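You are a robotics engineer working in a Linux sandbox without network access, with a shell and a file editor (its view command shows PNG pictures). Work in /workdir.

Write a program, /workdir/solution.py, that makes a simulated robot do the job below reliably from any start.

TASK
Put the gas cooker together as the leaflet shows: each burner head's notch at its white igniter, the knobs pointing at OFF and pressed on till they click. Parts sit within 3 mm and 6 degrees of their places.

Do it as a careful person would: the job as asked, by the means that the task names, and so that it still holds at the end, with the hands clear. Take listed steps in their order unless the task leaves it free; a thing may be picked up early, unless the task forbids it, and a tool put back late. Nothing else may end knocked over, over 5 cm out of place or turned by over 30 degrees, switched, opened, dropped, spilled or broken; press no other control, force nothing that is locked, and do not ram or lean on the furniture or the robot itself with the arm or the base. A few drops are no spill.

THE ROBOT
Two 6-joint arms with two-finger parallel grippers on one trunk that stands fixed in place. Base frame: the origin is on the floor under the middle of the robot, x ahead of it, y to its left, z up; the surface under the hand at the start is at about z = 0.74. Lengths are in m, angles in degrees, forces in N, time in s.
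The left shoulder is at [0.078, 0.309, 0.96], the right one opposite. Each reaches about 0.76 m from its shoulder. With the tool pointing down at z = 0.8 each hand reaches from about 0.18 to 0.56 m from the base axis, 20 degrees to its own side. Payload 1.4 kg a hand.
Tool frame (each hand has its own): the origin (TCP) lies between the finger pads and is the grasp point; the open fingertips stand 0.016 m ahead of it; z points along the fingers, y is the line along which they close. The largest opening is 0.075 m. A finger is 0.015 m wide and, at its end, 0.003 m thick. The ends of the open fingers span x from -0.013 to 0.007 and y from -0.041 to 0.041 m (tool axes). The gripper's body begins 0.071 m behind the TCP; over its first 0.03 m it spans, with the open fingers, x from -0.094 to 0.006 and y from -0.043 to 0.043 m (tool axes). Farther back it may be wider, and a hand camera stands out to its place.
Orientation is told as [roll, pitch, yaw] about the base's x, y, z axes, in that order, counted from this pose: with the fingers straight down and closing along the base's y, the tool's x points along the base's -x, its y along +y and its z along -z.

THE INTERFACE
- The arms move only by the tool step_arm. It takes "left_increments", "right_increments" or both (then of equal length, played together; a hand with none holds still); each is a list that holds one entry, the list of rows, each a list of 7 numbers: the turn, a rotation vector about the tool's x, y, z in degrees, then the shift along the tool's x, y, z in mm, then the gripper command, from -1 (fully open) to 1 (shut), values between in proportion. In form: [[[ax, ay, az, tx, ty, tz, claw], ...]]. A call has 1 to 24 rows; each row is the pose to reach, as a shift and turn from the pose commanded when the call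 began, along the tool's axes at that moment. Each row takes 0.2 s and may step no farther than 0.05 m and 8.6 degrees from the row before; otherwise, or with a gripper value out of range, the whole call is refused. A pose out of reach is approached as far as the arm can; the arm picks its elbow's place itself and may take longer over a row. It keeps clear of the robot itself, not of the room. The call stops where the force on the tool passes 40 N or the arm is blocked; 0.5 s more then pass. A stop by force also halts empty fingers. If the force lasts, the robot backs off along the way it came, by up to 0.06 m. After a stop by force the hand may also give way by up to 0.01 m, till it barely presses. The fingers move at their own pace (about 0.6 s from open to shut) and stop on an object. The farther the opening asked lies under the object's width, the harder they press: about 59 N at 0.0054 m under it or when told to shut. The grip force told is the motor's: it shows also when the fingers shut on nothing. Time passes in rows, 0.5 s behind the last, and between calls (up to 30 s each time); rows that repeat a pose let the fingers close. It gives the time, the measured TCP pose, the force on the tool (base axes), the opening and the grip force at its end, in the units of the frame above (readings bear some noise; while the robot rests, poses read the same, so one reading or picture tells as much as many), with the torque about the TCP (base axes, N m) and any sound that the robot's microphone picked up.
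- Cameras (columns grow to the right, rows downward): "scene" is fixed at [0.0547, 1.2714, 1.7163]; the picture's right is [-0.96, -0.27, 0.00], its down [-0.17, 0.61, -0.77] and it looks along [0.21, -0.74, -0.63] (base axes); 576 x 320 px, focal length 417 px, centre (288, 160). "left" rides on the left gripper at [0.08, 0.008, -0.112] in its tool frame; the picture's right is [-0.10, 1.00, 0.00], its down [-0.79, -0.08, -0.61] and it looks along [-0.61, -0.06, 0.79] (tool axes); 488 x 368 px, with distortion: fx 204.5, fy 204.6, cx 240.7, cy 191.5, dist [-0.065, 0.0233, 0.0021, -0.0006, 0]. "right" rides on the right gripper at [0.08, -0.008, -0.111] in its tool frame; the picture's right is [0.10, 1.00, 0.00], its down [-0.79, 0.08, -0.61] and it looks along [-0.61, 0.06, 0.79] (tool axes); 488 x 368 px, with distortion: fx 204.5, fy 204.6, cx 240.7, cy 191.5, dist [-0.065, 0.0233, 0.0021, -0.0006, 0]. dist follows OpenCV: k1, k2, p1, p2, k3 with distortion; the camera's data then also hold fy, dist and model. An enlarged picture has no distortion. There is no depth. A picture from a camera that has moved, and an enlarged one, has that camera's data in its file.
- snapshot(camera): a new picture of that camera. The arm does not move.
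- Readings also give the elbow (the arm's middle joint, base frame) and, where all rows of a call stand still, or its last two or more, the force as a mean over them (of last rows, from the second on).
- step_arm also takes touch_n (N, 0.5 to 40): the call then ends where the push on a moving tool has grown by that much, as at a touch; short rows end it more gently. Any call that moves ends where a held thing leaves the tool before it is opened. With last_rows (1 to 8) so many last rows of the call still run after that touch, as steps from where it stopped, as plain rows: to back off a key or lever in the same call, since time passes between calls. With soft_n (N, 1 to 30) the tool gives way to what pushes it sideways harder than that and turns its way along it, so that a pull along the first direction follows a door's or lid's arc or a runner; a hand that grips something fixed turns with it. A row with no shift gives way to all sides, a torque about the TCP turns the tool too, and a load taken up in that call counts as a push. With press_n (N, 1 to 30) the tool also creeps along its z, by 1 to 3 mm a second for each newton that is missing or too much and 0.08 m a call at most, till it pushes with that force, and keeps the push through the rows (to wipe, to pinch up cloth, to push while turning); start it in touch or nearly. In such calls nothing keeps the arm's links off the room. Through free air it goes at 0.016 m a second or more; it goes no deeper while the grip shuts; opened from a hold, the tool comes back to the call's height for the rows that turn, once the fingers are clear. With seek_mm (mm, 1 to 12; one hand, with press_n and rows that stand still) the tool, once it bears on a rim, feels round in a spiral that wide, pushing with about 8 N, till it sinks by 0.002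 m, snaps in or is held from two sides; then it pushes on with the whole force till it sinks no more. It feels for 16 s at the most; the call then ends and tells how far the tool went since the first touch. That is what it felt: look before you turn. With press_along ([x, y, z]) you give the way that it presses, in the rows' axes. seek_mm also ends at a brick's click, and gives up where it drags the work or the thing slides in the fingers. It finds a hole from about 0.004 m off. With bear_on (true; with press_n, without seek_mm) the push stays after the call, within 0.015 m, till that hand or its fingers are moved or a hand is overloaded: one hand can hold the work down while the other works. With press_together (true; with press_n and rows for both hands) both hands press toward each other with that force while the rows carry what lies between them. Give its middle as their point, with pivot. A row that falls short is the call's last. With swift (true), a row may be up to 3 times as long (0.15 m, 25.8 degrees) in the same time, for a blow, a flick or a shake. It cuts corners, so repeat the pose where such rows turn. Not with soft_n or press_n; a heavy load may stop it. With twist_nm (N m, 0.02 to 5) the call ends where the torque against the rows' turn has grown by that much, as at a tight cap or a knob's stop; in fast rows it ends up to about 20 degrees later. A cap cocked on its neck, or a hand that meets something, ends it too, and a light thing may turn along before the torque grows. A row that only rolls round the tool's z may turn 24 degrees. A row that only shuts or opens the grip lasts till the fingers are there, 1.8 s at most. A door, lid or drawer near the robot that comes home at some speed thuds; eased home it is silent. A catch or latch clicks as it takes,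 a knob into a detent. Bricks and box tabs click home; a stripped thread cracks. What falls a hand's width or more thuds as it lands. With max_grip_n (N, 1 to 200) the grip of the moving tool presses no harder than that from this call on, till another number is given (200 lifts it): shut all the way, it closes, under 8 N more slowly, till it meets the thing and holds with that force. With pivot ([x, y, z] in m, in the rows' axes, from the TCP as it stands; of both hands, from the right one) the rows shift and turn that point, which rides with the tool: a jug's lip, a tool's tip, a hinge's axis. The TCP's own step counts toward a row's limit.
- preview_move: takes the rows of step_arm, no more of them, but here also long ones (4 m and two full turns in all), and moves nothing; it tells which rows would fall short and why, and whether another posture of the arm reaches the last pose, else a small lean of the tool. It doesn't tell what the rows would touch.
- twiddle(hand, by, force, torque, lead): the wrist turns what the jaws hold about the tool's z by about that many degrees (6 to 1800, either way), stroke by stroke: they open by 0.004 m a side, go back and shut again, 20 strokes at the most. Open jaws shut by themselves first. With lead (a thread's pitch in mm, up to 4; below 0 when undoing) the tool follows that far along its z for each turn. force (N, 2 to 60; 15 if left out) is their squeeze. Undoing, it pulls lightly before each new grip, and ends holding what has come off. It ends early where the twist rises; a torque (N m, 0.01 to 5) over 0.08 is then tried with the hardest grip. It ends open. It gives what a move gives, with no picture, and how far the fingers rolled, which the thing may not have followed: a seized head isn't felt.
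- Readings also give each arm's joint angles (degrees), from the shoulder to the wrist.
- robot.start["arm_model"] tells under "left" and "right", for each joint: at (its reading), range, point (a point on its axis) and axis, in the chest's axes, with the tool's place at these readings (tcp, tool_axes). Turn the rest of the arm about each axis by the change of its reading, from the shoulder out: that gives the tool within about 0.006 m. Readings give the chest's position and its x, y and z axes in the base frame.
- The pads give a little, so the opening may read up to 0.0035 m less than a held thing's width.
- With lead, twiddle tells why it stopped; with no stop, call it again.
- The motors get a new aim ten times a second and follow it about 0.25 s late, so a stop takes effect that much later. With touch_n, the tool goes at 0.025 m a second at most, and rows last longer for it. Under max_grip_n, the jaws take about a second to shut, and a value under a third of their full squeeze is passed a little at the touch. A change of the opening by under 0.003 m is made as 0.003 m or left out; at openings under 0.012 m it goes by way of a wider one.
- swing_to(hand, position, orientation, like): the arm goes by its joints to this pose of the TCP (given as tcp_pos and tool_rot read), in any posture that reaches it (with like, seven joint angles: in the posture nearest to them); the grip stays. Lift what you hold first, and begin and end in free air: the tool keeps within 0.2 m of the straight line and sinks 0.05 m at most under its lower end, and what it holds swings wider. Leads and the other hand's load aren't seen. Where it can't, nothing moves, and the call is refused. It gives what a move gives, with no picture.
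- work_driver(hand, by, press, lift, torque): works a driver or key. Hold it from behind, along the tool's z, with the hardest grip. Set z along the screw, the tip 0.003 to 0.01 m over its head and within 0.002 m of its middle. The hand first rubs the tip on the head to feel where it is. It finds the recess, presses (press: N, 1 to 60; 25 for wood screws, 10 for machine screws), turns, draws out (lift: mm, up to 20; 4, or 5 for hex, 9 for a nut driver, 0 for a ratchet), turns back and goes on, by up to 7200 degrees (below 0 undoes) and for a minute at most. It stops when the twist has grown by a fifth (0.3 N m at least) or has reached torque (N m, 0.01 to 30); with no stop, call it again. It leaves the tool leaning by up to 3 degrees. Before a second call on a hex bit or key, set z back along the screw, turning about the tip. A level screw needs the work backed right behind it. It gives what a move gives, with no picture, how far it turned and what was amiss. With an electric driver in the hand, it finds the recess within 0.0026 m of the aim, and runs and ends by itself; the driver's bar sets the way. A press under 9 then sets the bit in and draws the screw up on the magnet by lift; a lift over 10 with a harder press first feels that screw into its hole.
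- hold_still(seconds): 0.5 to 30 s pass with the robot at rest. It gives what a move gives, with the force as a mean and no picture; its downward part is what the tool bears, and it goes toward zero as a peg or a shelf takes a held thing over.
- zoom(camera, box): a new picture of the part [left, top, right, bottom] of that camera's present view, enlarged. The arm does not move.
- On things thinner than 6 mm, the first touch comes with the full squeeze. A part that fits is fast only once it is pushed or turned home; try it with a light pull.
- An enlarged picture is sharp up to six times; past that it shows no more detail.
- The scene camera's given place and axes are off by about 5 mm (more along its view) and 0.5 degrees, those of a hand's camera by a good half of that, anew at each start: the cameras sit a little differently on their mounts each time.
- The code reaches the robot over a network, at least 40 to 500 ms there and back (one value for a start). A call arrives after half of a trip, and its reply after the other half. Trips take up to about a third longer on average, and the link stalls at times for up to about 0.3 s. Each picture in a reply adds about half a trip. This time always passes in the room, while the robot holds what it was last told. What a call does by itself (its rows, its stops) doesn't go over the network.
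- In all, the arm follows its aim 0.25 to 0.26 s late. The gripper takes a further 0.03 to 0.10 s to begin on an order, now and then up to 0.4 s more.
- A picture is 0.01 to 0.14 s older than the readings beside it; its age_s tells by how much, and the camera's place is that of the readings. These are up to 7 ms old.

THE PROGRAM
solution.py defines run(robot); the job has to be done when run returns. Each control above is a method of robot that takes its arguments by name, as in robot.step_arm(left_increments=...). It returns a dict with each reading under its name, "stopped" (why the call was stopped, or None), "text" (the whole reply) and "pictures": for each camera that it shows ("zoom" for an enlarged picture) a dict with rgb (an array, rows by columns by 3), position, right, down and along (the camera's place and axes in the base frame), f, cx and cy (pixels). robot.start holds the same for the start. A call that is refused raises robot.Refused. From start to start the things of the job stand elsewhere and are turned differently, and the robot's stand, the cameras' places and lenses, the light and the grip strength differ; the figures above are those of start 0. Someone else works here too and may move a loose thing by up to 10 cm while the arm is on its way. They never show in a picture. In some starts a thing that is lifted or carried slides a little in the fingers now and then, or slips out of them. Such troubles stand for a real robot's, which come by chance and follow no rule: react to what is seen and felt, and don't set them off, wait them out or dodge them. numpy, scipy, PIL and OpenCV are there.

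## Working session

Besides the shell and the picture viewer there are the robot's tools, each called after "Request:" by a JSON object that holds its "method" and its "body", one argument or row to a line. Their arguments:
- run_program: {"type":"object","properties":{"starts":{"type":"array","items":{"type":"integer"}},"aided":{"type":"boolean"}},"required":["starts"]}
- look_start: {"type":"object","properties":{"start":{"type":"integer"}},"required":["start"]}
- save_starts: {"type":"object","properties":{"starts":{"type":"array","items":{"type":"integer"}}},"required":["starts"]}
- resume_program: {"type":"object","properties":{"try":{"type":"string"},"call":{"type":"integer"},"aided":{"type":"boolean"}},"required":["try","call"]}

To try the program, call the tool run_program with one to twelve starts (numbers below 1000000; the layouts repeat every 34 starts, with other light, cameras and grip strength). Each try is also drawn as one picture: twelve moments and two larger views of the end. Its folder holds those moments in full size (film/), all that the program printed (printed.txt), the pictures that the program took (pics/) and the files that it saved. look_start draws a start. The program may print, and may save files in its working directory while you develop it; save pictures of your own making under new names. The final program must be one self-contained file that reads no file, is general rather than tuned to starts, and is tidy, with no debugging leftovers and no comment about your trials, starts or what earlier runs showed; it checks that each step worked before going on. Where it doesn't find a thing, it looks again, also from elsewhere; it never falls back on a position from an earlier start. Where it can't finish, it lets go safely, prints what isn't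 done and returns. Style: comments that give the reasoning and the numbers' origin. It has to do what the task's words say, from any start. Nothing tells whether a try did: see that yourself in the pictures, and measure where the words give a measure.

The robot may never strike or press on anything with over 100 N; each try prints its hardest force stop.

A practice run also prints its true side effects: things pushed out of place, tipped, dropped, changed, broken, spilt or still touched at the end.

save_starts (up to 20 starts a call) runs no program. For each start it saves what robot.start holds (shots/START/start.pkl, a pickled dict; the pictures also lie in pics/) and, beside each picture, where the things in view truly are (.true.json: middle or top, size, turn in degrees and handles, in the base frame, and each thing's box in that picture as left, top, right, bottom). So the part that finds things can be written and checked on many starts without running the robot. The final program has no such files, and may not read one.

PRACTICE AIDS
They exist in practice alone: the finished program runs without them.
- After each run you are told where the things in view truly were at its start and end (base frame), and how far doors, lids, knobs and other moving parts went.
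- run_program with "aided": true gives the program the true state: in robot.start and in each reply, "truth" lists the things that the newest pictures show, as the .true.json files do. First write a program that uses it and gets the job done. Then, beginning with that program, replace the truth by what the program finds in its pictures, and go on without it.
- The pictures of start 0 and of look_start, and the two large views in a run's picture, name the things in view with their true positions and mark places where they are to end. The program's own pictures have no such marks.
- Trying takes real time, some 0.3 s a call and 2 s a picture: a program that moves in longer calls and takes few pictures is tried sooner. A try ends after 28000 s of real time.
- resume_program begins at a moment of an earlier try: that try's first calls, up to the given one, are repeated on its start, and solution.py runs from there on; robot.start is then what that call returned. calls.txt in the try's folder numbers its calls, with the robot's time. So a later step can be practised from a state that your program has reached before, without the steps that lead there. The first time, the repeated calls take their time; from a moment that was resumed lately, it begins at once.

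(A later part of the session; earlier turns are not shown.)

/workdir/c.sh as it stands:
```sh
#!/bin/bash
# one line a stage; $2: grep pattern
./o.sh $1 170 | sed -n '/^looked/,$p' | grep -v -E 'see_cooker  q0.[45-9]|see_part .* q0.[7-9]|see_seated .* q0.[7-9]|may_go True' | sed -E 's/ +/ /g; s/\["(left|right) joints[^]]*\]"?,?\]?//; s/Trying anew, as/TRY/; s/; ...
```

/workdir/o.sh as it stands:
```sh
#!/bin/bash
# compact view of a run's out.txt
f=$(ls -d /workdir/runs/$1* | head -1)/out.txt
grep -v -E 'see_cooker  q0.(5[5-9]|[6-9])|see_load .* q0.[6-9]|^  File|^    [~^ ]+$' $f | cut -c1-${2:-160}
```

Request:
{"method": "run_program", "body": {
  "starts": [144,130,131,132,134,135,141,113,115,127,120,125]
}}

```text
start 144: the program ran to its end; ended at 658 s after 539 calls; force stops 0; side effects: none; picture: runs/035_start144/film.png
truly, at the start (base frame, m): gas cooker middle [0.444, 0.1, 0.786], turned 96.0 degrees; burner tray middle [0.357, 0.627, 0.747], turned 168.0 degrees; large burner head middle [0.186, -0.036, 0.753], turned -88.0 degrees; brass flame ring middle [0.233, 0.049, 0.747], turned 5.0 degrees; large burner cap middle [0.24, 0.466, 0.747], turned 26.0 degrees; pan support middle [0.605, 0.665, 0.77], turned 84.0 degrees; burner tray middle [0.229, -0.25, 0.747], turned 83.0 degrees; small burner head middle [0.349, 0.431, 0.753], turned -37.0 degrees; small burner cap middle [0.231, 0.134, 0.747], turned -82.0 degrees; pan support middle [0.43, -0.263, 0.77], turned -127.0 degrees; control knob middle [0.225, 0.201, 0.75], turned -75.0 degrees; control knob middle [0.231, 0.305, 0.75], turned 103.0 degrees
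truly, at the end (base frame, m): gas cooker middle [0.444, 0.1, 0.786], turned 96.0 degrees; burner tray middle [0.398, 0.188, 0.809], turned 95.0 degrees; large burner head middle [0.419, -0.016, 0.823], turned 96.0 degrees; brass flame ring middle [0.419, -0.016, 0.837], turned 63.0 degrees; large burner cap middle [0.418, -0.016, 0.846], turned -78.0 degrees; pan support middle [0.398, 0.188, 0.832], turned 6.0 degrees; burner tray middle [0.419, -0.016, 0.809], turned -138.0 degrees; small burner head middle [0.399, 0.188, 0.823], turned 97.0 degrees; small burner cap middle [0.398, 0.188, 0.837], turned -94.0 degrees; pan support middle [0.419, -0.017, 0.832], turned -83.0 degrees; control knob middle [0.539, 0.053, 0.816], turned 96.0 degrees; control knob middle [0.53, 0.144, 0.816], turned 96.0 degrees
Trying anew, as a move ended early: stopped in row 4 (left hand): the held thing left the tool; the commanded 
The cooker is put together.
real 1242s

start 130: the program ran to its end; ended at 1418 s after 469 calls; force stops 0; side effects: none; picture: runs/035_start130/film.png
truly, at the start (base frame, m): gas cooker middle [0.542, 0.133, 0.786], turned -88.0 degrees; burner tray middle [0.266, 0.574, 0.747], turned 91.0 degrees; large burner head middle [0.335, -0.033, 0.753], turned 122.0 degrees; brass flame ring middle [0.253, 0.061, 0.747], turned -96.0 degrees; large burner cap middle [0.319, 0.324, 0.747], turned 138.0 degrees; pan support middle [0.525, 0.524, 0.77], turned 156.0 degrees; burner tray middle [0.345, -0.2, 0.747], turned -61.0 degrees; small burner head middle [0.306, 0.412, 0.753], turned -116.0 degrees; small burner cap middle [0.346, 0.193, 0.747], turned 103.0 degrees; pan support middle [0.555, -0.267, 0.77], turned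 -53.0 degrees; control knob middle [0.274, 0.165, 0.75], turned 34.0 degrees; control knob middle [0.265, 0.233, 0.75], turned 18.0 degrees
truly, at the end (base frame, m): gas cooker middle [0.542, 0.133, 0.786], turned -88.0 degrees; burner tray middle [0.573, 0.248, 0.809], turned 25.0 degrees; large burner head middle [0.358, 0.076, 0.769], turned -124.0 degrees; brass flame ring middle [0.253, 0.061, 0.747], turned -96.0 degrees; large burner cap middle [0.319, 0.324, 0.747], turned 138.0 degrees; pan support middle [0.525, 0.524, 0.77], turned 156.0 degrees; burner tray middle [0.582, 0.043, 0.809], turned -118.0 degrees; small burner head middle [0.306, 0.412, 0.753], turned -116.0 degrees; small burner cap middle [0.346, 0.193, 0.747], turned 103.0 degrees; pan support middle [0.555, -0.267, 0.77], turned -53.0 degrees; control knob middle [0.274, 0.165, 0.75], turned 34.0 degrees; control knob middle [0.265, 0.233, 0.75], turned 18.0 degrees
Not put on: small cap.
Not put on: pan support.
Not put on: pan support.
Not put on: knob.
Not put on: knob.
real 2587s

start 131: the program ran to its end; ended at 613 s after 471 calls; force stops 0; side effects: none; picture: runs/035_start131/film.png
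truly, at the start (base frame, m): gas cooker middle [0.517, 0.189, 0.786], turned -90.0 degrees; burner tray middle [0.385, 0.586, 0.747], turned 167.0 degrees; large burner head middle [0.461, -0.102, 0.753], turned 140.0 degrees; brass flame ring middle [0.315, -0.03, 0.747], turned 173.0 degrees; large burner cap middle [0.697, 0.484, 0.747], turned -98.0 degrees; pan support middle [0.566, 0.696, 0.77], turned 1.0 degrees; burner tray middle [0.41, -0.257, 0.747], turned 11.0 degrees; small burner head middle [0.425, 0.448, 0.753], turned -132.0 degrees; small burner cap middle [0.309, 0.076, 0.747], turned -96.0 degrees; pan support middle [0.612, -0.273, 0.77], turned 36.0 degrees; control knob middle [0.334, 0.195, 0.75], turned -111.0 degrees; control knob middle [0.328, 0.359, 0.75], turned -168.0 degrees
truly, at the end (base frame, m): gas cooker middle [0.517, 0.189, 0.786], turned -90.0 degrees; burner tray middle [0.553, 0.301, 0.809], turned 127.0 degrees; large burner head middle [0.553, 0.302, 0.823], turned -90.0 degrees; brass flame ring middle [0.553, 0.301, 0.837], turned -138.0 degrees; large burner cap middle [0.553, 0.302, 0.846], turned -120.0 degrees; pan support middle [0.552, 0.301, 0.832], turned 0.0 degrees; burner tray middle [0.552, 0.097, 0.809], turned 51.0 degrees; small burner head middle [0.553, 0.098, 0.823], turned -90.0 degrees; small burner cap middle [0.552, 0.098, 0.837], turned -76.0 degrees; pan support middle [0.551, 0.097, 0.832], turned 90.0 degrees
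The cooker is put together.
real 1111s

start 132: the program ran to its end; ended at 1456 s after 603 calls; force stops 0; side effects: none; picture: runs/035_start132/film.png
truly, at the start (base frame, m): gas cooker middle [0.494, 0.111, 0.786], turned -94.0 degrees; burner tray middle [0.359, 0.649, 0.747], turned -53.0 degrees; large burner head middle [0.266, -0.081, 0.753], turned -128.0 degrees; brass flame ring middle [0.306, 0.057, 0.747], turned -90.0 degrees; large burner cap middle [0.295, 0.312, 0.747], turned -57.0 degrees; pan support middle [0.681, 0.519, 0.77], turned 53.0 degrees; burner tray middle [0.353, -0.223, 0.747], turned 89.0 degrees; small burner head middle [0.437, 0.436, 0.753], turned 166.0 degrees; small burner cap middle [0.24, 0.444, 0.747], turned 130.0 degrees; pan support middle [0.598, -0.27, 0.77], turned 108.0 degrees; control knob middle [0.255, 0.15, 0.75], turned 137.0 degrees; control knob middle [0.255, 0.215, 0.75], turned 175.0 degrees
truly, at the end (base frame, m): gas cooker middle [0.494, 0.111, 0.786], turned -94.0 degrees; burner tray middle [0.537, 0.222, 0.809], turned -109.0 degrees; large burner head middle [0.538, 0.221, 0.823], turned -94.0 degrees; brass flame ring middle [0.538, 0.221, 0.837], turned -76.0 degrees; large burner cap middle [0.538, 0.221, 0.846], turned -92.0 degrees; pan support middle [0.537, 0.222, 0.832], turned -4.0 degrees; burner tray middle [0.523, 0.018, 0.809], turned 138.0 degrees; small burner head middle [0.524, 0.018, 0.823], turned -94.0 degrees; small burner cap middle [0.524, 0.018, 0.837], turned 12.0 degrees; pan support middle [0.416, -0.195, 0.803], turned 87.0 degrees; control knob middle [0.255, 0.15, 0.75], turned 137.0 degrees; control knob middle [0.255,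 0.215, 0.75], turned 175.0 degrees
Trying anew, as a move ended early: stopped in row 12 (right hand): the held thing left the tool; the commande
Stopped, as these parts are not to be seen: pan support.
Not put on: pan support.
Not put on: knob.
Not put on: knob.
real 2474s

start 134: the program ran to its end; ended at 601 s after 536 calls; force stops 0; side effects: none; picture: runs/035_start134/film.png
truly, at the start (base frame, m): gas cooker middle [0.553, 0.166, 0.786], turned -91.0 degrees; burner tray middle [0.392, 0.545, 0.747], turned -165.0 degrees; large burner head middle [0.393, -0.12, 0.753], turned 71.0 degrees; brass flame ring middle [0.322, -0.015, 0.747], turned -108.0 degrees; large burner cap middle [0.309, 0.329, 0.747], turned 12.0 degrees; pan support middle [0.588, 0.618, 0.77], turned -109.0 degrees; burner tray middle [0.404, -0.291, 0.747], turned 39.0 degrees; small burner head middle [0.377, 0.42, 0.753], turned 101.0 degrees; small burner cap middle [0.374, 0.158, 0.747], turned -101.0 degrees; pan support middle [0.677, -0.22, 0.77], turned 161.0 degrees; control knob middle [0.31, 0.137, 0.75], turned -81.0 degrees; control knob middle [0.329, 0.237, 0.75], turned -42.0 degrees
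truly, at the end (base frame, m): gas cooker middle [0.553, 0.166, 0.786], turned -91.0 degrees; burner tray middle [0.59, 0.279, 0.809], turned 151.0 degrees; large burner head middle [0.591, 0.278, 0.823], turned -91.0 degrees; brass flame ring middle [0.591, 0.279, 0.837], turned -60.0 degrees; large burner cap middle [0.591, 0.278, 0.846], turned -38.0 degrees; pan support middle [0.591, 0.28, 0.832], turned 179.0 degrees; burner tray middle [0.587, 0.074, 0.809], turned 159.0 degrees; small burner head middle [0.589, 0.074, 0.823], turned -91.0 degrees; small burner cap middle [0.589, 0.073, 0.837], turned -103.0 degrees; pan support middle [0.587, 0.073, 0.832], turned 179.0 degrees; control knob middle [0.463, 0.132, 0.816], turned -91.0 degrees; control knob middle [0.464, 0.224, 0.816], turned -92.0 degrees
The cooker is put together.
real 1260s

start 135: the program ran to its end; ended at 569 s after 437 calls; force stops 0; side effects: none; picture: runs/035_start135/film.png
truly, at the start (base frame, m): gas cooker middle [0.51, 0.182, 0.786], turned -82.0 degrees; burner tray middle [0.306, 0.6, 0.747], turned -179.0 degrees; large burner head middle [0.326, -0.095, 0.753], turned 7.0 degrees; brass flame ring middle [0.272, 0.037, 0.747], turned -81.0 degrees; large burner cap middle [0.248, 0.476, 0.747], turned 164.0 degrees; pan support middle [0.567, 0.542, 0.77], turned -78.0 degrees; burner tray middle [0.338, -0.275, 0.747], turned -100.0 degrees; small burner head middle [0.437, 0.474, 0.753], turned 104.0 degrees; small burner cap middle [0.278, 0.12, 0.747], turned -98.0 degrees; pan support middle [0.52, -0.217, 0.77], turned 179.0 degrees; control knob middle [0.293, 0.244, 0.75], turned -131.0 degrees; control knob middle [0.271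, 0.373, 0.75], turned -102.0 degrees
truly, at the end (base frame, m): gas cooker middle [0.51, 0.182, 0.786], turned -82.0 degrees; burner tray middle [0.529, 0.299, 0.809], turned 128.0 degrees; large burner head middle [0.529, 0.299, 0.823], turned -83.0 degrees; large burner cap middle [0.529, 0.299, 0.846], turned 102.0 degrees; pan support middle [0.528, 0.299, 0.832], turned -172.0 degrees; burner tray middle [0.557, 0.096, 0.809], turned 9.0 degrees; small burner head middle [0.557, 0.097, 0.823], turned -82.0 degrees; small burner cap middle [0.557, 0.097, 0.837], turned -60.0 degrees; pan support middle [0.557, 0.097, 0.832], turned -172.0 degrees; control knob middle [0.425, 0.135, 0.816], turned -81.0 degrees; control knob middle [0.413, 0.226, 0.816], turned -82.0 degrees
The cooker is put together.
real 1097s

start 141: the program ran to its end; ended at 683 s after 498 calls; force stops 0; side effects: none; picture: runs/035_start141/film.png
truly, at the start (base frame, m): gas cooker middle [0.539, 0.224, 0.786], turned 92.0 degrees; burner tray middle [0.342, 0.565, 0.747], turned 26.0 degrees; large burner head middle [0.264, -0.104, 0.753], turned 168.0 degrees; brass flame ring middle [0.373, -0.057, 0.747], turned -38.0 degrees; large burner cap middle [0.28, 0.307, 0.747], turned -82.0 degrees; pan support middle [0.56, 0.559, 0.77], turned 33.0 degrees; burner tray middle [0.396, -0.316, 0.747], turned -154.0 degrees; small burner head middle [0.273, 0.39, 0.753], turned -69.0 degrees; small burner cap middle [0.27, 0.067, 0.747], turned -47.0 degrees; pan support middle [0.584, -0.131, 0.77], turned 92.0 degrees; control knob middle [0.295, 0.155, 0.75], turned -167.0 degrees; control knob middle [0.364, 0.231, 0.75], turned 178.0 degrees
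truly, at the end (base frame, m): gas cooker middle [0.539, 0.224, 0.786], turned 92.0 degrees; burner tray middle [0.498, 0.314, 0.809], turned -13.0 degrees; large burner head middle [0.507, 0.11, 0.823], turned 94.0 degrees; brass flame ring middle [0.507, 0.109, 0.837], turned -5.0 degrees; large burner cap middle [0.507, 0.109, 0.846], turned -150.0 degrees; pan support middle [0.498, 0.314, 0.832], turned 2.0 degrees; burner tray middle [0.507, 0.109, 0.809], turned -31.0 degrees; small burner head middle [0.499, 0.313, 0.823], turned 92.0 degrees; small burner cap middle [0.499, 0.314, 0.837], turned -55.0 degrees; pan support middle [0.507, 0.108, 0.832], turned 92.0 degrees; control knob middle [0.631, 0.171, 0.816], turned 91.0 degrees; control knob middle [0.627, 0.263, 0.816], turned 92.0 degrees
Trying anew, as something keeps the hand from the tray.
The cooker is put together.
real 1299s

start 113: the program ran to its end; ended at 592 s after 524 calls; force stops 0; side effects: none; picture: runs/035_start113/film.png
truly, at the start (base frame, m): gas cooker middle [0.616, 0.18, 0.786], turned 99.0 degrees; burner tray middle [0.421, 0.673, 0.747], turned -67.0 degrees; large burner head middle [0.384, -0.037, 0.753], turned -177.0 degrees; brass flame ring middle [0.388, 0.078, 0.747], turned -105.0 degrees; large burner cap middle [0.388, 0.419, 0.747], turned -165.0 degrees; pan support middle [0.642, 0.621, 0.77], turned -36.0 degrees; burner tray middle [0.44, -0.207, 0.747], turned 57.0 degrees; small burner head middle [0.373, 0.505, 0.753], turned 173.0 degrees; small burner cap middle [0.357, 0.177, 0.747], turned -99.0 degrees; pan support middle [0.694, -0.171, 0.77], turned -2.0 degrees; control knob middle [0.398, 0.254, 0.75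], turned 36.0 degrees; control knob middle [0.375, 0.325, 0.75], turned 37.0 degrees
truly, at the end (base frame, m): gas cooker middle [0.616, 0.18, 0.786], turned 99.0 degrees; burner tray middle [0.566, 0.264, 0.809], turned -118.0 degrees; large burner head middle [0.598, 0.062, 0.823], turned 101.0 degrees; brass flame ring middle [0.598, 0.061, 0.837], turned -96.0 degrees; large burner cap middle [0.598, 0.061, 0.846], turned 153.0 degrees; pan support middle [0.565, 0.265, 0.832], turned -81.0 degrees; burner tray middle [0.597, 0.062, 0.809], turned 93.0 degrees; small burner head middle [0.567, 0.264, 0.823], turned 99.0 degrees; small burner cap middle [0.566, 0.263, 0.837], turned -80.0 degrees; pan support middle [0.596, 0.061, 0.832], turned 9.0 degrees; control knob middle [0.714, 0.137, 0.816], turned 98.0 degrees; control knob middle [0.7, 0.228, 0.816], turned 100.0 degrees
Trying anew, as a move ended early: stopped in row 8 (left hand): the held thing left the tool; the commanded 
The cooker is put together.
real 1220s

start 115: the program ran to its end; ended at 651 s after 552 calls; force stops 0; side effects: none; picture: runs/035_start115/film.png
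truly, at the start (base frame, m): gas cooker middle [0.571, 0.238, 0.786], turned 85.0 degrees; burner tray middle [0.486, 0.699, 0.747], turned 91.0 degrees; large burner head middle [0.342, -0.009, 0.753], turned -136.0 degrees; brass flame ring middle [0.349, 0.118, 0.747], turned -94.0 degrees; large burner cap middle [0.37, 0.466, 0.747], turned -52.0 degrees; pan support middle [0.755, 0.572, 0.77], turned 95.0 degrees; burner tray middle [0.473, -0.175, 0.747], turned 16.0 degrees; small burner head middle [0.325, 0.573, 0.753], turned -178.0 degrees; small burner cap middle [0.327, 0.19, 0.747], turned -90.0 degrees; pan support middle [0.675, -0.171, 0.77], turned -29.0 degrees; control knob middle [0.308, 0.259, 0.75], turned -36.0 degrees; control knob middle [0.374, 0.354, 0.75], turned -88.0 degrees
truly, at the end (base frame, m): gas cooker middle [0.571, 0.238, 0.786], turned 85.0 degrees; burner tray middle [0.542, 0.331, 0.809], turned 44.0 degrees; large burner head middle [0.525, 0.128, 0.823], turned 86.0 degrees; brass flame ring middle [0.526, 0.128, 0.837], turned -85.0 degrees; large burner cap middle [0.525, 0.128, 0.846], turned -108.0 degrees; pan support middle [0.542, 0.33, 0.832], turned 85.0 degrees; burner tray middle [0.525, 0.128, 0.809], turned 42.0 degrees; small burner head middle [0.543, 0.331, 0.823], turned 85.0 degrees; small burner cap middle [0.542, 0.331, 0.837], turned -65.0 degrees; pan support middle [0.524, 0.127, 0.832], turned -4.0 degrees; control knob middle [0.656, 0.173, 0.816], turned 85.0 degrees; control knob middle [0.664, 0.265, 0.816], turned 86.0 degrees
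The cooker is put together.
real 1541s

start 127: the program ran to its end; ended at 1731 s after 555 calls; force stops 0; side effects: none; picture: runs/035_start127/film.png
truly, at the start (base frame, m): gas cooker middle [0.587, 0.233, 0.786], turned 93.0 degrees; burner tray middle [0.512, 0.581, 0.747], turned -121.0 degrees; large burner head middle [0.401, -0.135, 0.753], turned 0.0 degrees; brass flame ring middle [0.445, -0.046, 0.747], turned -88.0 degrees; large burner cap middle [0.356, 0.349, 0.747], turned -80.0 degrees; pan support middle [0.715, 0.569, 0.77], turned 69.0 degrees; burner tray middle [0.477, -0.309, 0.747], turned 177.0 degrees; small burner head middle [0.363, 0.461, 0.753], turned 133.0 degrees; small burner cap middle [0.385, 0.063, 0.747], turned -48.0 degrees; pan support middle [0.651, -0.193, 0.77], turned 179.0 degrees; control knob middle [0.38, 0.153, 0.75], turned -102.0 degrees; control knob middle [0.361, 0.243, 0.75], turned -47.0 degrees
truly, at the end (base frame, m): gas cooker middle [0.587, 0.233, 0.786], turned 93.0 degrees; burner tray middle [0.546, 0.322, 0.809], turned -143.0 degrees; large burner head middle [0.456, -0.304, 0.769], turned -88.0 degrees; brass flame ring middle [0.445, -0.046, 0.747], turned -88.0 degrees; large burner cap middle [0.356, 0.349, 0.747], turned -80.0 degrees; pan support middle [0.715, 0.569, 0.77], turned 69.0 degrees; burner tray middle [0.556, 0.118, 0.809], turned -148.0 degrees; small burner head middle [0.547, 0.322, 0.823], turned 93.0 degrees; small burner cap middle [0.385, 0.063, 0.747], turned -48.0 degrees; pan support middle [0.651, -0.193, 0.77], turned 179.0 degrees; control knob middle [0.38, 0.153, 0.75], turned -102.0 degrees; control knob middle [0.361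, 0.243, 0.75], turned -47.0 degrees
Not put on: large cap.
Not put on: pan support.
Not put on: pan support.
Not put on: knob.
Not put on: knob.
real 2942s

start 120: the program ran to its end; ended at 573 s after 502 calls; force stops 0; side effects: none; picture: runs/035_start120/film.png
truly, at the start (base frame, m): gas cooker middle [0.584, 0.149, 0.786], turned -82.0 degrees; burner tray middle [0.447, 0.616, 0.747], turned -180.0 degrees; large burner head middle [0.439, -0.175, 0.753], turned 173.0 degrees; brass flame ring middle [0.319, -0.021, 0.747], turned 169.0 degrees; large burner cap middle [0.54, 0.439, 0.747], turned -17.0 degrees; pan support middle [0.711, 0.615, 0.77], turned -117.0 degrees; burner tray middle [0.439, -0.32, 0.747], turned -119.0 degrees; small burner head middle [0.398, 0.48, 0.753], turned -174.0 degrees; small burner cap middle [0.366, 0.083, 0.747], turned -79.0 degrees; pan support middle [0.726, -0.188, 0.77], turned -5.0 degrees; control knob middle [0.39, 0.241, 0.75], turned -92.0 degrees; control knob middle [0.379, 0.176, 0.75], turned 57.0 degrees
truly, at the end (base frame, m): gas cooker middle [0.584, 0.149, 0.786], turned -82.0 degrees; burner tray middle [0.603, 0.266, 0.809], turned 141.0 degrees; large burner head middle [0.603, 0.266, 0.823], turned -81.0 degrees; brass flame ring middle [0.603, 0.266, 0.837], turned -143.0 degrees; large burner cap middle [0.603, 0.266, 0.846], turned -39.0 degrees; pan support middle [0.601, 0.267, 0.832], turned -172.0 degrees; burner tray middle [0.632, 0.064, 0.809], turned -101.0 degrees; small burner head middle [0.633, 0.064, 0.823], turned -82.0 degrees; small burner cap middle [0.633, 0.064, 0.837], turned -61.0 degrees; pan support middle [0.631, 0.063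, 0.832], turned 8.0 degrees; control knob middle [0.487, 0.193, 0.816], turned -82.0 degrees; control knob middle [0.5, 0.102, 0.816], turned -82.0 degrees
Trying anew, as something keeps the hand from the pan support.
The cooker is put together.
real 1124s

start 125: the program ran to its end; ended at 645 s after 507 calls; force stops 0; side effects: none; picture: runs/035_start125/film.png
truly, at the start (base frame, m): gas cooker middle [0.432, 0.121, 0.786], turned -86.0 degrees; burner tray middle [0.375, 0.484, 0.747], turned -24.0 degrees; large burner head middle [0.238, -0.085, 0.753], turned -26.0 degrees; brass flame ring middle [0.431, -0.218, 0.747], turned -46.0 degrees; large burner cap middle [0.238, 0.265, 0.747], turned -83.0 degrees; pan support middle [0.59, 0.509, 0.77], turned -60.0 degrees; burner tray middle [0.293, -0.257, 0.747], turned -85.0 degrees; small burner head middle [0.207, 0.371, 0.753], turned -36.0 degrees; small burner cap middle [0.239, 0.023, 0.747], turned -177.0 degrees; pan support middle [0.474, -0.371, 0.77], turned -18.0 degrees; control knob middle [0.25, 0.145, 0.75], turned -128.0 degrees; control knob middle [0.186, 0.183, 0.75], turned 121.0 degrees
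truly, at the end (base frame, m): gas cooker middle [0.432, 0.121, 0.786], turned -86.0 degrees; burner tray middle [0.459, 0.237, 0.809], turned -46.0 degrees; pan support middle [0.459, 0.237, 0.832], turned -86.0 degrees; burner tray middle [0.475, 0.032, 0.809], turned -140.0 degrees; small burner head middle [0.475, 0.033, 0.823], turned -86.0 degrees; small burner cap middle [0.474, 0.033, 0.837], turned -132.0 degrees; pan support middle [0.475, 0.03, 0.832], turned 4.0 degrees; control knob middle [0.345, 0.079, 0.816], turned -85.0 degrees
The cooker is put together.
real 1226s
```

```bash
cd /workdir; ./c.sh 035_start130 . 420 | head -50
```

```text
looked t=72
tray left cost 0.5 lean 42 span 4 from [0.271, 0.575, 0.74] t=72 079_see_part tray q0.14 k0.00 [1.6 9.8 -0.8|-0.1 1.0 0.0] NOT THERE 
tile left [0.27 0.57 0.74] tray:0.63@0.31,0.61,0.74 1 cpu 9 TRUE [] id tray [0.31 0.61 0.74] 102 tray:0.98/0.00/t1 104 tray:0.98/0.00/t1 105 tray:0.56/0.00/t3 -> tray [0.307, 0.611, 0.747] tilt 0
tray left cost 0.3 lean 42 span 4 from [0.307, 0.611, 0.74] t=84 at [-0.2 -1.6 0.4|0.4 -0.0 -0.1] held [-0.2 -1.0 -0.8|-1.4 -0.1 -0.0] width 4.6 [-2.7 4.8 48.0|-0.5 0.0 0.4] [-1.7 -0.3 11.4|0.0 0.4 0.2] [-0.6 -0.2 8.6|0.1 0.2 -0.0] [-0.0 0.5 3.4|0.5 -0.3 0.1] press 1.5 [0.1 0.6 2.4|0.8 -0.4 0.1] SEATED tray [-0.2 -0.4 0.0|0.1 -0.2 0.0]
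tray right cost 0.4 lean 42 span 4 from [0.355, -0.203, 0.74] t=126 at [-0.1 -0.2 0.2|-0.2 -0.2 0.2] held [-0.6 -0.4 -0.5|-0.4 0.8 0.3] width 3.7 [0.1 0.6 46.2|-0.9 0.2 0.2] [0.9 -0.6 12.4|-0.1 -0.1 -0.1] [-0.0 -0.7 2.7|0.0 -0.1 0.1] press 1.5 [0.4 0.2 2.4|0.2 -0.3 0.0] SEATED tray [0.4 -0.4 0.0|0.0 0.1 0.0]
large head left cost 0.6 lean 24 span 57 from [0.346, -0.028, 0.74] t=160 at [-1.6 0.1 -0.5|-0.1 -0.1 0.4] held [0.2 0.1 -1.2|0.9 0.4 -0.0] width 56.8 !! 180.3 stopped in row 6 (left hand): the held thing left the tool TRY stopped in row 6 (left hand): the held thing left the tool release large head [0.355, -0.031, 0.879] lean 23 
tile right [ 0.36 -0.03 0.74] large_head:0.50@0.40,-0.05,0.74 1 cpu 5 TRUE [] id large head [ 0.4 -0.05 0.74] 180 large_head:0.71/0.44/t180 177 large_cap:0.67/0.00/t0 176 flame_ring:0.47/0.00/t0 -> large head [0.396, -0.051, 0.754] tilt 180
large head left cost 10.4 lean 34 span 57 from [0.396, -0.051, 0.767] tilt 180 ASIDE t=190 at [-1.0 -1.6 1.3|0.1 -0.1 -0.2] held [0.5 0.6 -1.8|0.6 -0.6 0.7] width 57.0 release large head [0.351, 0.075, 0.77] tilt 89 lean 56 
tile left [0.36 0.07 0.74] large_head:0.20@0.39,0.06,0.74 large_head:0.18@0.36,0.08,0.74 2 cpu 6 TRUE [] id large head [0.39 0.06 0.74] 223 large_head:0.71/0.05/t90 217 knob:0.24/0.65/t0 220 large_head:0.21/0.00/t113 -> None id large head [0.36 0.08 0.74] 244 large_head:0.71/0.12/t90 251 large_head:0.25/0.37/t153 242 knob:0.22/0.25/t0 -> None 
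tile left [0.28 0.03 0.74] large_head:0.21@0.37,0.07,0.74 large_head:0.15@0.18,-0.02,0.74 large_head:0.13@0.41,0.08,0.74 3 cpu 5 TRUE [] id large head [0.37 0.07 0.74] 280 large_head:0.75/0.13/t89 281 large_head:0.74/0.13/t89 274 large_cap:0.24/0.00/t0 -> None id large head [ 0.18 -0.02 0.74] 302 large_head:0.70/0.68/t88 303 large_head:0.53/0.80/t92 305 large_head:0.24/0.53/t46 -> None id large head [0.41 0.08 0.74] 
tile left [0.48 0.03 0.8 ] large_head:0.16@0.38,0.07,0.74 1 cpu 9 TRUE [] id large head [0.38 0.07 0.74] 363 large_head:0.34/0.32/t91 369 large_head:0.29/0.59/t88 359 small_cap:0.21/0.00/t0 -> None 
tile left [0.28 0.31 0.74] large_head:0.16@0.32,0.33,0.74 large_head:0.14@0.30,0.38,0.74 2 cpu 5 TRUE [] id large head [0.32 0.33 0.74] 391 flame_ring:0.45/0.00/t0 392 large_cap:0.35/0.00/t0 401 large_head:0.19/0.13/t86 -> None id large head [0.3 0.38 0.74] 429 large_head:0.17/0.12/t23 425 large_head:0.17/0.20/t1 421 large_head:0.17/0.18/t111 -> None 
tile left [0.48 0.31 0.8 ] large_head:0.16@0.57,0.38,0.74 large_head:0.15@0.46,0.34,0.74 large_head:0.15@0.43,0.32,0.83 large_head:0.14@0.42,0.31,0.81 5 cpu 7 TRUE [] id large head [0.57 0.38 0.74] 455 large_head:0.39/0.67/t90 457 large_head:0.32/0.06/t89 454 large_head:0.26/0.36/t47 -> None id large head [0.46 0.34 0.74] 479 large_head:0.96/0.81/t85 484 large_head:0.69/0.00/t134 478 knob:0.60/0.07/t0 -> None id larg
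tile left [0.68 0.03 0.74] large_head:0.52@0.67,0.12,0.83 large_head:0.48@0.67,0.07,0.83 large_head:0.46@0.67,0.03,0.83 large_head:0.35@0.53,0.09,0.83 24 cpu 8 TRUE [] id large head [0.53 0.09 0.83] 589 large_head:0.15/0.42/t47 586 small_cap:0.13/0.00/t0 588 large_head:0.13/0.12/t168 -> None id large head [0.57 0.03 0.83] 621 large_head:0.13/0.58/t104 614 large_head:0.09/0.19/t88 619 large_head:0.09/0.13/t137 -> None
tile right [ 0.28 -0.25 0.74] 0 cpu 6 TRUE [] 
tile right [ 0.48 -0.25 0.74] 0 cpu 7 TRUE [] 
tile left [0.68 0.31 0.74] large_head:0.54@0.66,0.25,0.83 large_head:0.31@0.66,0.30,0.83 large_head:0.28@0.65,0.26,0.81 large_head:0.24@0.70,0.39,0.74 21 cpu 9 TRUE [] id large head [0.65 0.26 0.81] 864 knob:0.27/0.38/t0 866 large_head:0.25/0.31/t23 874 large_head:0.24/0.30/t157 -> None id large head [0.63 0.32 0.83] 892 large_head:0.55/0.75/t87 891 large_head:0.35/0.72/t135 899 large_head:0.21/0.48/t84 -> None id la
tile right [ 0.68 -0.25 0.74] 0 cpu 7 TRUE [] 
tile left [0.28 0.59 0.74] large_head:0.19@0.18,0.66,0.74 large_head:0.18@0.24,0.75,0.74 large_head:0.14@0.25,0.71,0.74 large_head:0.13@0.19,0.62,0.74 4 cpu 5 TRUE [] id large head [0.18 0.66 0.74] 1083 large_head:0.33/0.52/t112 1084 large_head:0.29/0.52/t67 1085 large_head:0.28/0.31/t45 -> None id large head [0.24 0.75 0.74] 1108 large_head:0.65/0.31/t48 1112 large_head:0.65/0.71/t48 1114 large_head:0.31/0.45/t91 ->
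tile left [0.48 0.59 0.74] 0 cpu 5 TRUE [] 
tile left [0.68 0.59 0.74] 0 cpu 7 TRUE [] 
tile left [0.43 0.17 0.74] large_head:0.18@0.37,0.08,0.74 large_head:0.10@0.40,0.07,0.74 large_head:0.10@0.43,0.21,0.83 large_head:0.09@0.36,0.19,0.74 6 cpu 6 TRUE [] id large head [0.37 0.08 0.74] 1211 large_head:0.72/0.05/t90 1213 large_head:0.72/0.06/t90 1214 large_head:0.29/0.35/t113 -> None id large head [0.4 0.07 0.74] 1240 large_head:0.68/0.04/t90 1235 large_head:0.23/0.43/t116 1238 large_head:0.20/0.08/t113 -
tile left [0.35 0.13 0.74] large_head:0.23@0.37,0.07,0.74 large_head:0.12@0.40,0.07,0.74 large_head:0.11@0.36,0.01,0.74 large_head:0.10@0.42,0.21,0.81 9 cpu 5 TRUE [] id large head [0.37 0.07 0.74] 1373 large_head:0.72/0.08/t90 1372 large_head:0.72/0.08/t90 1370 large_head:0.30/0.51/t111 -> None id large head [0.4 0.07 0.74] 1400 large_head:0.28/0.46/t111 1391 large_cap:0.23/0.00/t0 1394 large_head:0.22/0.00/t156 -> 
tile left [0.55 0.13 0.8 ] large_head:0.11@0.62,0.27,0.81 large_head:0.11@0.59,0.25,0.83 large_head:0.08@0.57,0.24,0.81 large_head:0.08@0.45,0.13,0.83 4 cpu 12 TRUE [] id large head [0.62 0.27 0.81] 1605 large_head:0.28/0.84/t134 1606 large_head:0.15/0.35/t24 1609 large_head:0.14/0.64/t125 -> None id large head [0.59 0.25 0.83] 1629 large_head:0.28/0.82/t134 1628 large_head:0.15/0.58/t51 1631 large_head:0.14/0.39/t24
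tile left [0.35 0.41 0.74] large_head:0.15@0.32,0.32,0.74 large_head:0.14@0.46,0.34,0.74 large_head:0.13@0.42,0.31,0.81 large_head:0.12@0.32,0.41,0.74 8 cpu 4 TRUE [] id large head [0.32 0.32 0.74] 1709 large_cap:0.42/0.00/t0 1708 flame_ring:0.32/0.00/t0 1717 large_head:0.20/0.23/t163 -> None id large head [0.46 0.34 0.74] 1740 large_head:0.97/0.77/t85 1739 large_head:0.83/0.00/t68 1745 large_head:0.82/0.00/t134 -> N
tile left [0.55 0.41 0.8 ] large_head:0.18@0.68,0.37,0.74 large_head:0.17@0.70,0.39,0.74 large_head:0.16@0.60,0.31,0.83 large_head:0.16@0.73,0.29,0.74 22 cpu 6 TRUE [] id large head [0.68 0.37 0.74] 1921 large_head:0.24/0.20/t45 1926 large_head:0.23/0.41/t26 1924 large_head:0.21/0.51/t89 -> None id large head [0.7 0.39 0.74] 1951 large_head:0.68/0.64/t94 1946 large_head:0.33/0.64/t43 1949 large_head:0.24/0.46/t26 -> 
tile left [0.75 0.13 0.74] large_head:0.67@0.67,0.18,0.83 large_head:0.61@0.67,0.22,0.83 large_head:0.60@0.66,0.08,0.83 large_head:0.56@0.67,0.05,0.83 50 cpu 9 TRUE [] id large head [0.67 0.18 0.83] 2180 large_head:0.57/0.56/t26 2179 knob:0.30/0.38/t0 2181 large_head:0.29/0.00/t156 -> None id large head [0.67 0.22 0.83] 2209 large_head:0.66/0.76/t29 2204 knob:0.32/0.31/t0 2203 small_cap:0.26/0.00/t0 -> None id large 
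tile right [ 0.35 -0.15 0.74] large_head:0.13@0.23,-0.03,0.74 large_head:0.10@0.20,-0.09,0.74 large_head:0.10@0.53,-0.18,0.74 large_head:0.10@0.26,0.03,0.74 9 cpu 5 TR id large head [ 0.23 -0.03 0.74] 2438 knob:0.15/0.02/t0 2445 large_head:0.14/0.56/t65 2443 large_head:0.14/0.58/t113 -> None id large head [ 0.2 -0.09 0.74] 2470 large_head:0.67/0.78/t75 2464 large_head:0.51/0.75/t115 2465 large_head:0.49/0.47/t94 -> N
tile right [ 0.55 -0.15 0.74] large_head:0.12@0.54,-0.24,0.74 large_head:0.11@0.46,-0.06,0.74 large_head:0.10@0.57,-0.11,0.74 large_head:0.10@0.54,-0.18,0.74 5 cpu 5 T id large head [ 0.54 -0.24 0.74] 2672 knob:0.22/0.38/t0 2671 small_cap:0.17/0.00/t0 2674 large_head:0.17/0.35/t46 -> None id large head [ 0.46 -0.06 0.74] 2699 large_head:0.53/0.63/t90 2697 knob:0.50/0.00/t0 2698 large_head:0.29/0.03/t56 -> None id lar
tile left [0.75 0.41 0.74] large_head:0.24@0.66,0.26,0.83 large_head:0.23@0.65,0.31,0.83 large_head:0.21@0.78,0.38,0.74 large_head:0.20@0.70,0.32,0.74 25 cpu 10 TRUE [] id large head [0.66 0.26 0.83] 2807 large_head:0.70/0.76/t135 2810 large_head:0.31/0.42/t45 2802 small_head:0.30/0.27/t0 -> None id large head [0.65 0.31 0.83] 2832 large_head:0.41/0.44/t119 2837 large_head:0.34/0.77/t135 2835 large_head:0.22/0.44/t73
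tile right [ 0.75 -0.15 0.74] large_head:0.20@0.72,-0.05,0.74 large_head:0.14@0.71,-0.10,0.74 large_head:0.11@0.72,-0.02,0.74 large_head:0.09@0.74,-0.08,0.74 5 cpu 9 T id large head [ 0.72 -0.05 0.74] 3067 large_head:0.23/0.40/t108 3074 large_head:0.20/0.53/t113 3071 large_head:0.19/0.36/t91 -> None id large head [ 0.71 -0.1 0.74] 3092 large_head:0.42/0.60/t46 3096 large_head:0.26/0.00/t111 3098 large_head:0.22/0.20/
tile left [0.35 0.69 0.74] large_head:0.20@0.40,0.71,0.74 large_head:0.13@0.25,0.73,0.74 large_head:0.13@0.35,0.73,0.74 large_head:0.13@0.29,0.71,0.74 8 cpu 6 TRUE [] id large head [0.4 0.71 0.74] 3200 large_head:0.64/0.77/t49 3205 large_head:0.28/0.54/t74 3201 large_head:0.22/0.00/t131 -> None id large head [0.25 0.73 0.74] 3226 large_head:0.65/0.48/t49 3233 large_head:0.64/0.74/t49 3230 large_head:0.56/0.81/t74 -> 
tile left [0.55 0.69 0.74] large_head:0.17@0.59,0.72,0.74 large_head:0.14@0.56,0.70,0.74 large_head:0.11@0.52,0.72,0.74 3 cpu 7 TRUE [] id large head [0.59 0.72 0.74] 3409 large_head:0.65/0.75/t42 3407 small_cap:0.15/0.00/t0 3416 large_head:0.15/0.14/t93 -> None id large head [0.56 0.7 0.74] 3437 large_head:0.22/0.00/t65 3433 knob:0.21/0.77/t0 3438 large_head:0.17/0.50/t89 -> None id large head [0.52 0.72 0.74] 3460 
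tile left [0.75 0.69 0.74] large_head:0.21@0.74,0.87,0.74 large_head:0.18@0.73,0.89,0.74 large_head:0.17@0.70,0.86,0.74 large_head:0.13@0.75,0.83,0.74 9 cpu 11 TRUE [] id large head [0.74 0.87 0.74] 3493 large_head:0.54/0.59/t90 3500 large_head:0.52/0.61/t152 3494 large_head:0.37/0.54/t89 -> None id large head [0.73 0.89 0.74] 3519 large_head:0.57/0.59/t90 3518 large_head:0.36/0.50/t90 3516 small_cap:0.32/0.00/t0 -> 
tile right [ 0.29 -0.03 0.74] large_head:0.14@0.43,-0.04,0.74 large_head:0.12@0.45,-0.06,0.74 large_head:0.10@0.26,0.05,0.74 large_head:0.10@0.24,0.01,0.74 5 cpu 5 TRU id large head [ 0.43 -0.04 0.74] 3731 large_head:0.84/0.49/t131 3728 large_head:0.84/0.57/t131 3727 large_head:0.44/0.00/t48 -> None id large head [ 0.45 -0.06 0.74] 3748 flame_ring:0.55/0.00/t0 3752 large_head:0.43/0.00/t48 3753 large_head:0.33/0.00/t
tile right [ 0.21 -0.07 0.74] large_head:0.18@0.36,-0.11,0.74 large_head:0.14@0.25,0.04,0.74 large_head:0.11@0.24,0.00,0.74 large_head:0.10@0.26,-0.01,0.74 5 cpu 5 TRU id large head [ 0.36 -0.11 0.74] 3861 large_head:0.51/0.78/t48 3870 large_head:0.22/0.54/t42 3864 large_head:0.19/0.08/t69 -> None id large head [0.25 0.04 0.74] 3884 small_cap:0.44/0.00/t0 3883 large_cap:0.28/0.00/t0 3882 flame_ring:0.28/0.00/t0 -> No
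tile right [ 0.41 -0.07 0.8 ] large_head:0.21@0.45,-0.05,0.81 large_head:0.21@0.44,-0.05,0.83 large_head:0.15@0.43,-0.04,0.74 large_head:0.14@0.46,-0.06,0.74 17 cpu 6 id large head [ 0.45 -0.05 0.81] 3995 large_head:0.32/0.78/t91 3997 large_head:0.25/0.45/t117 3996 large_head:0.23/0.00/t90 -> None id large head [ 0.44 -0.05 0.83] 4020 large_head:0.31/0.45/t91 4021 large_head:0.27/0.00/t88 4029 large_head:0.26/0.38/t1
tile left [0.21 0.21 0.74] large_head:0.18@0.37,0.20,0.74 large_head:0.13@0.26,0.16,0.74 large_head:0.13@0.34,0.20,0.74 large_head:0.11@0.26,0.23,0.74 10 cpu 4 TRUE [] id large head [0.37 0.2 0.74] 4253 knob:0.30/0.79/t0 4252 small_cap:0.29/0.00/t0 4254 large_head:0.27/0.38/t45 -> None id large head [0.26 0.16 0.74] 4278 knob:0.26/0.46/t0 4280 large_head:0.16/0.05/t71 4279 large_head:0.14/0.22/t91 -> None id large he
tile left [0.41 0.21 0.8 ] large_head:0.20@0.37,0.02,0.74 large_head:0.19@0.37,0.07,0.74 large_head:0.12@0.53,0.24,0.81 large_head:0.12@0.35,0.19,0.74 11 cpu 6 TRUE [] id large head [0.37 0.02 0.74] 4513 large_head:0.26/0.81/t115 4514 large_head:0.23/0.45/t72 4516 large_head:0.21/0.68/t61 -> None id large head [0.37 0.07 0.74] 4546 large_head:0.39/0.34/t91 4543 large_head:0.35/0.37/t91 4540 large_head:0.28/0.73/t64 -
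tile right [ 0.61 -0.07 0.74] large_head:0.21@0.57,0.03,0.83 large_head:0.20@0.59,-0.07,0.74 large_head:0.17@0.57,-0.05,0.83 large_head:0.16@0.65,-0.08,0.74 14 cpu 6 T id large head [0.57 0.03 0.83] 4777 large_head:0.17/0.33/t100 4771 knob:0.11/0.29/t0 4775 large_head:0.10/0.20/t90 -> None id large head [ 0.59 -0.07 0.74] 4797 large_head:0.62/0.81/t89 4799 large_head:0.35/0.83/t45 4798 large_head:0.32/0.46/t90 -> Non
tile right [ 0.41 -0.35 0.74] large_head:0.15@0.43,-0.49,0.74 large_head:0.13@0.52,-0.24,0.74 large_head:0.12@0.42,-0.44,0.74 large_head:0.11@0.39,-0.42,0.74 7 cpu 4 T id large head [ 0.43 -0.49 0.74] 5032 large_head:0.69/0.71/t121 5040 large_head:0.29/0.04/t62 5031 large_head:0.15/0.06/t63 -> None id large head [ 0.52 -0.24 0.74] 5056 large_head:0.42/0.77/t48 5060 large_head:0.15/0.00/t24 5054 small_cap:0.15/0.00/t0
tile left [0.61 0.21 0.74] large_head:0.28@0.64,0.29,0.83 large_head:0.22@0.64,0.26,0.83 large_head:0.19@0.65,0.29,0.81 large_head:0.18@0.72,0.24,0.74 20 cpu 7 TRUE [] id large head [0.64 0.29 0.83] 5215 large_head:0.35/0.82/t70 5216 large_head:0.29/0.33/t46 5219 large_head:0.26/0.29/t160 -> None id large head [0.64 0.26 0.83] 5235 small_head:0.30/0.52/t0 5240 large_head:0.29/0.57/t136 5242 large_head:0.28/0.10/t86 -
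tile right [ 0.61 -0.35 0.74] large_head:0.10@0.54,-0.24,0.74 large_head:0.09@0.58,-0.44,0.74 large_head:0.09@0.54,-0.45,0.74 3 cpu 5 TRUE [] id large head [ 0.54 -0.24 0.74] 5483 large_head:0.66/0.51/t62 5474 large_head:0.48/0.28/t87 5479 large_head:0.23/0.68/t75 -> None id large head [ 0.58 -0.44 0.74] 5500 large_head:0.54/0.48/t53 5501 large_head:0.21/0.00/t66 5506 large_head:0.20/0.00/t127 -> None id large head [
tile left [0.21 0.49 0.74] large_head:0.19@0.16,0.45,0.74 large_head:0.18@0.19,0.56,0.74 large_head:0.18@0.17,0.51,0.74 large_head:0.13@0.18,0.42,0.74 14 cpu 4 TRUE [] id large head [0.16 0.45 0.74] 5558 large_head:0.67/0.00/t70 5561 large_head:0.19/0.55/t109 5560 large_head:0.16/0.00/t91 -> None id large head [0.19 0.56 0.74] 5584 large_head:0.59/0.70/t70 5583 large_head:0.26/0.28/t111 5585 large_head:0.26/0.69/t114
tile left [0.41 0.49 0.74] large_head:0.09@0.31,0.42,0.74 large_head:0.09@0.48,0.44,0.74 2 cpu 5 TRUE [] id large head [0.31 0.42 0.74] 5815 small_cap:0.25/0.00/t0 5812 small_head:0.22/0.00/t0 5814 large_cap:0.17/0.00/t0 -> None id large head [0.48 0.44 0.74] 5845 large_head:0.27/0.44/t46 5842 large_head:0.23/0.19/t91 5843 large_head:0.17/0.17/t89 -> None 
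tile left [0.61 0.49 0.74] large_head:0.13@0.62,0.37,0.74 large_head:0.13@0.67,0.38,0.74 large_head:0.08@0.52,0.45,0.74 3 cpu 5 TRUE [] id large head [0.62 0.37 0.74] 5876 large_head:0.40/0.67/t60 5880 large_head:0.33/0.76/t42 5884 large_head:0.22/0.00/t90 -> None id large head [0.67 0.38 0.74] 5902 large_head:0.37/0.62/t65 5908 large_head:0.35/0.71/t115 5900 knob:0.34/0.49/t0 -> None id large head [0.52 0.45 0.74] 5
Stopped, as these parts are not to be seen: large head. Not put on: large head. Not put on: small head. Not put on: flame ring. Not put on: large cap. Not put on: small cap. Not put on: pan support. Not put on: pan support. Not put on: knob. Not put on: knob. real 2587s
```

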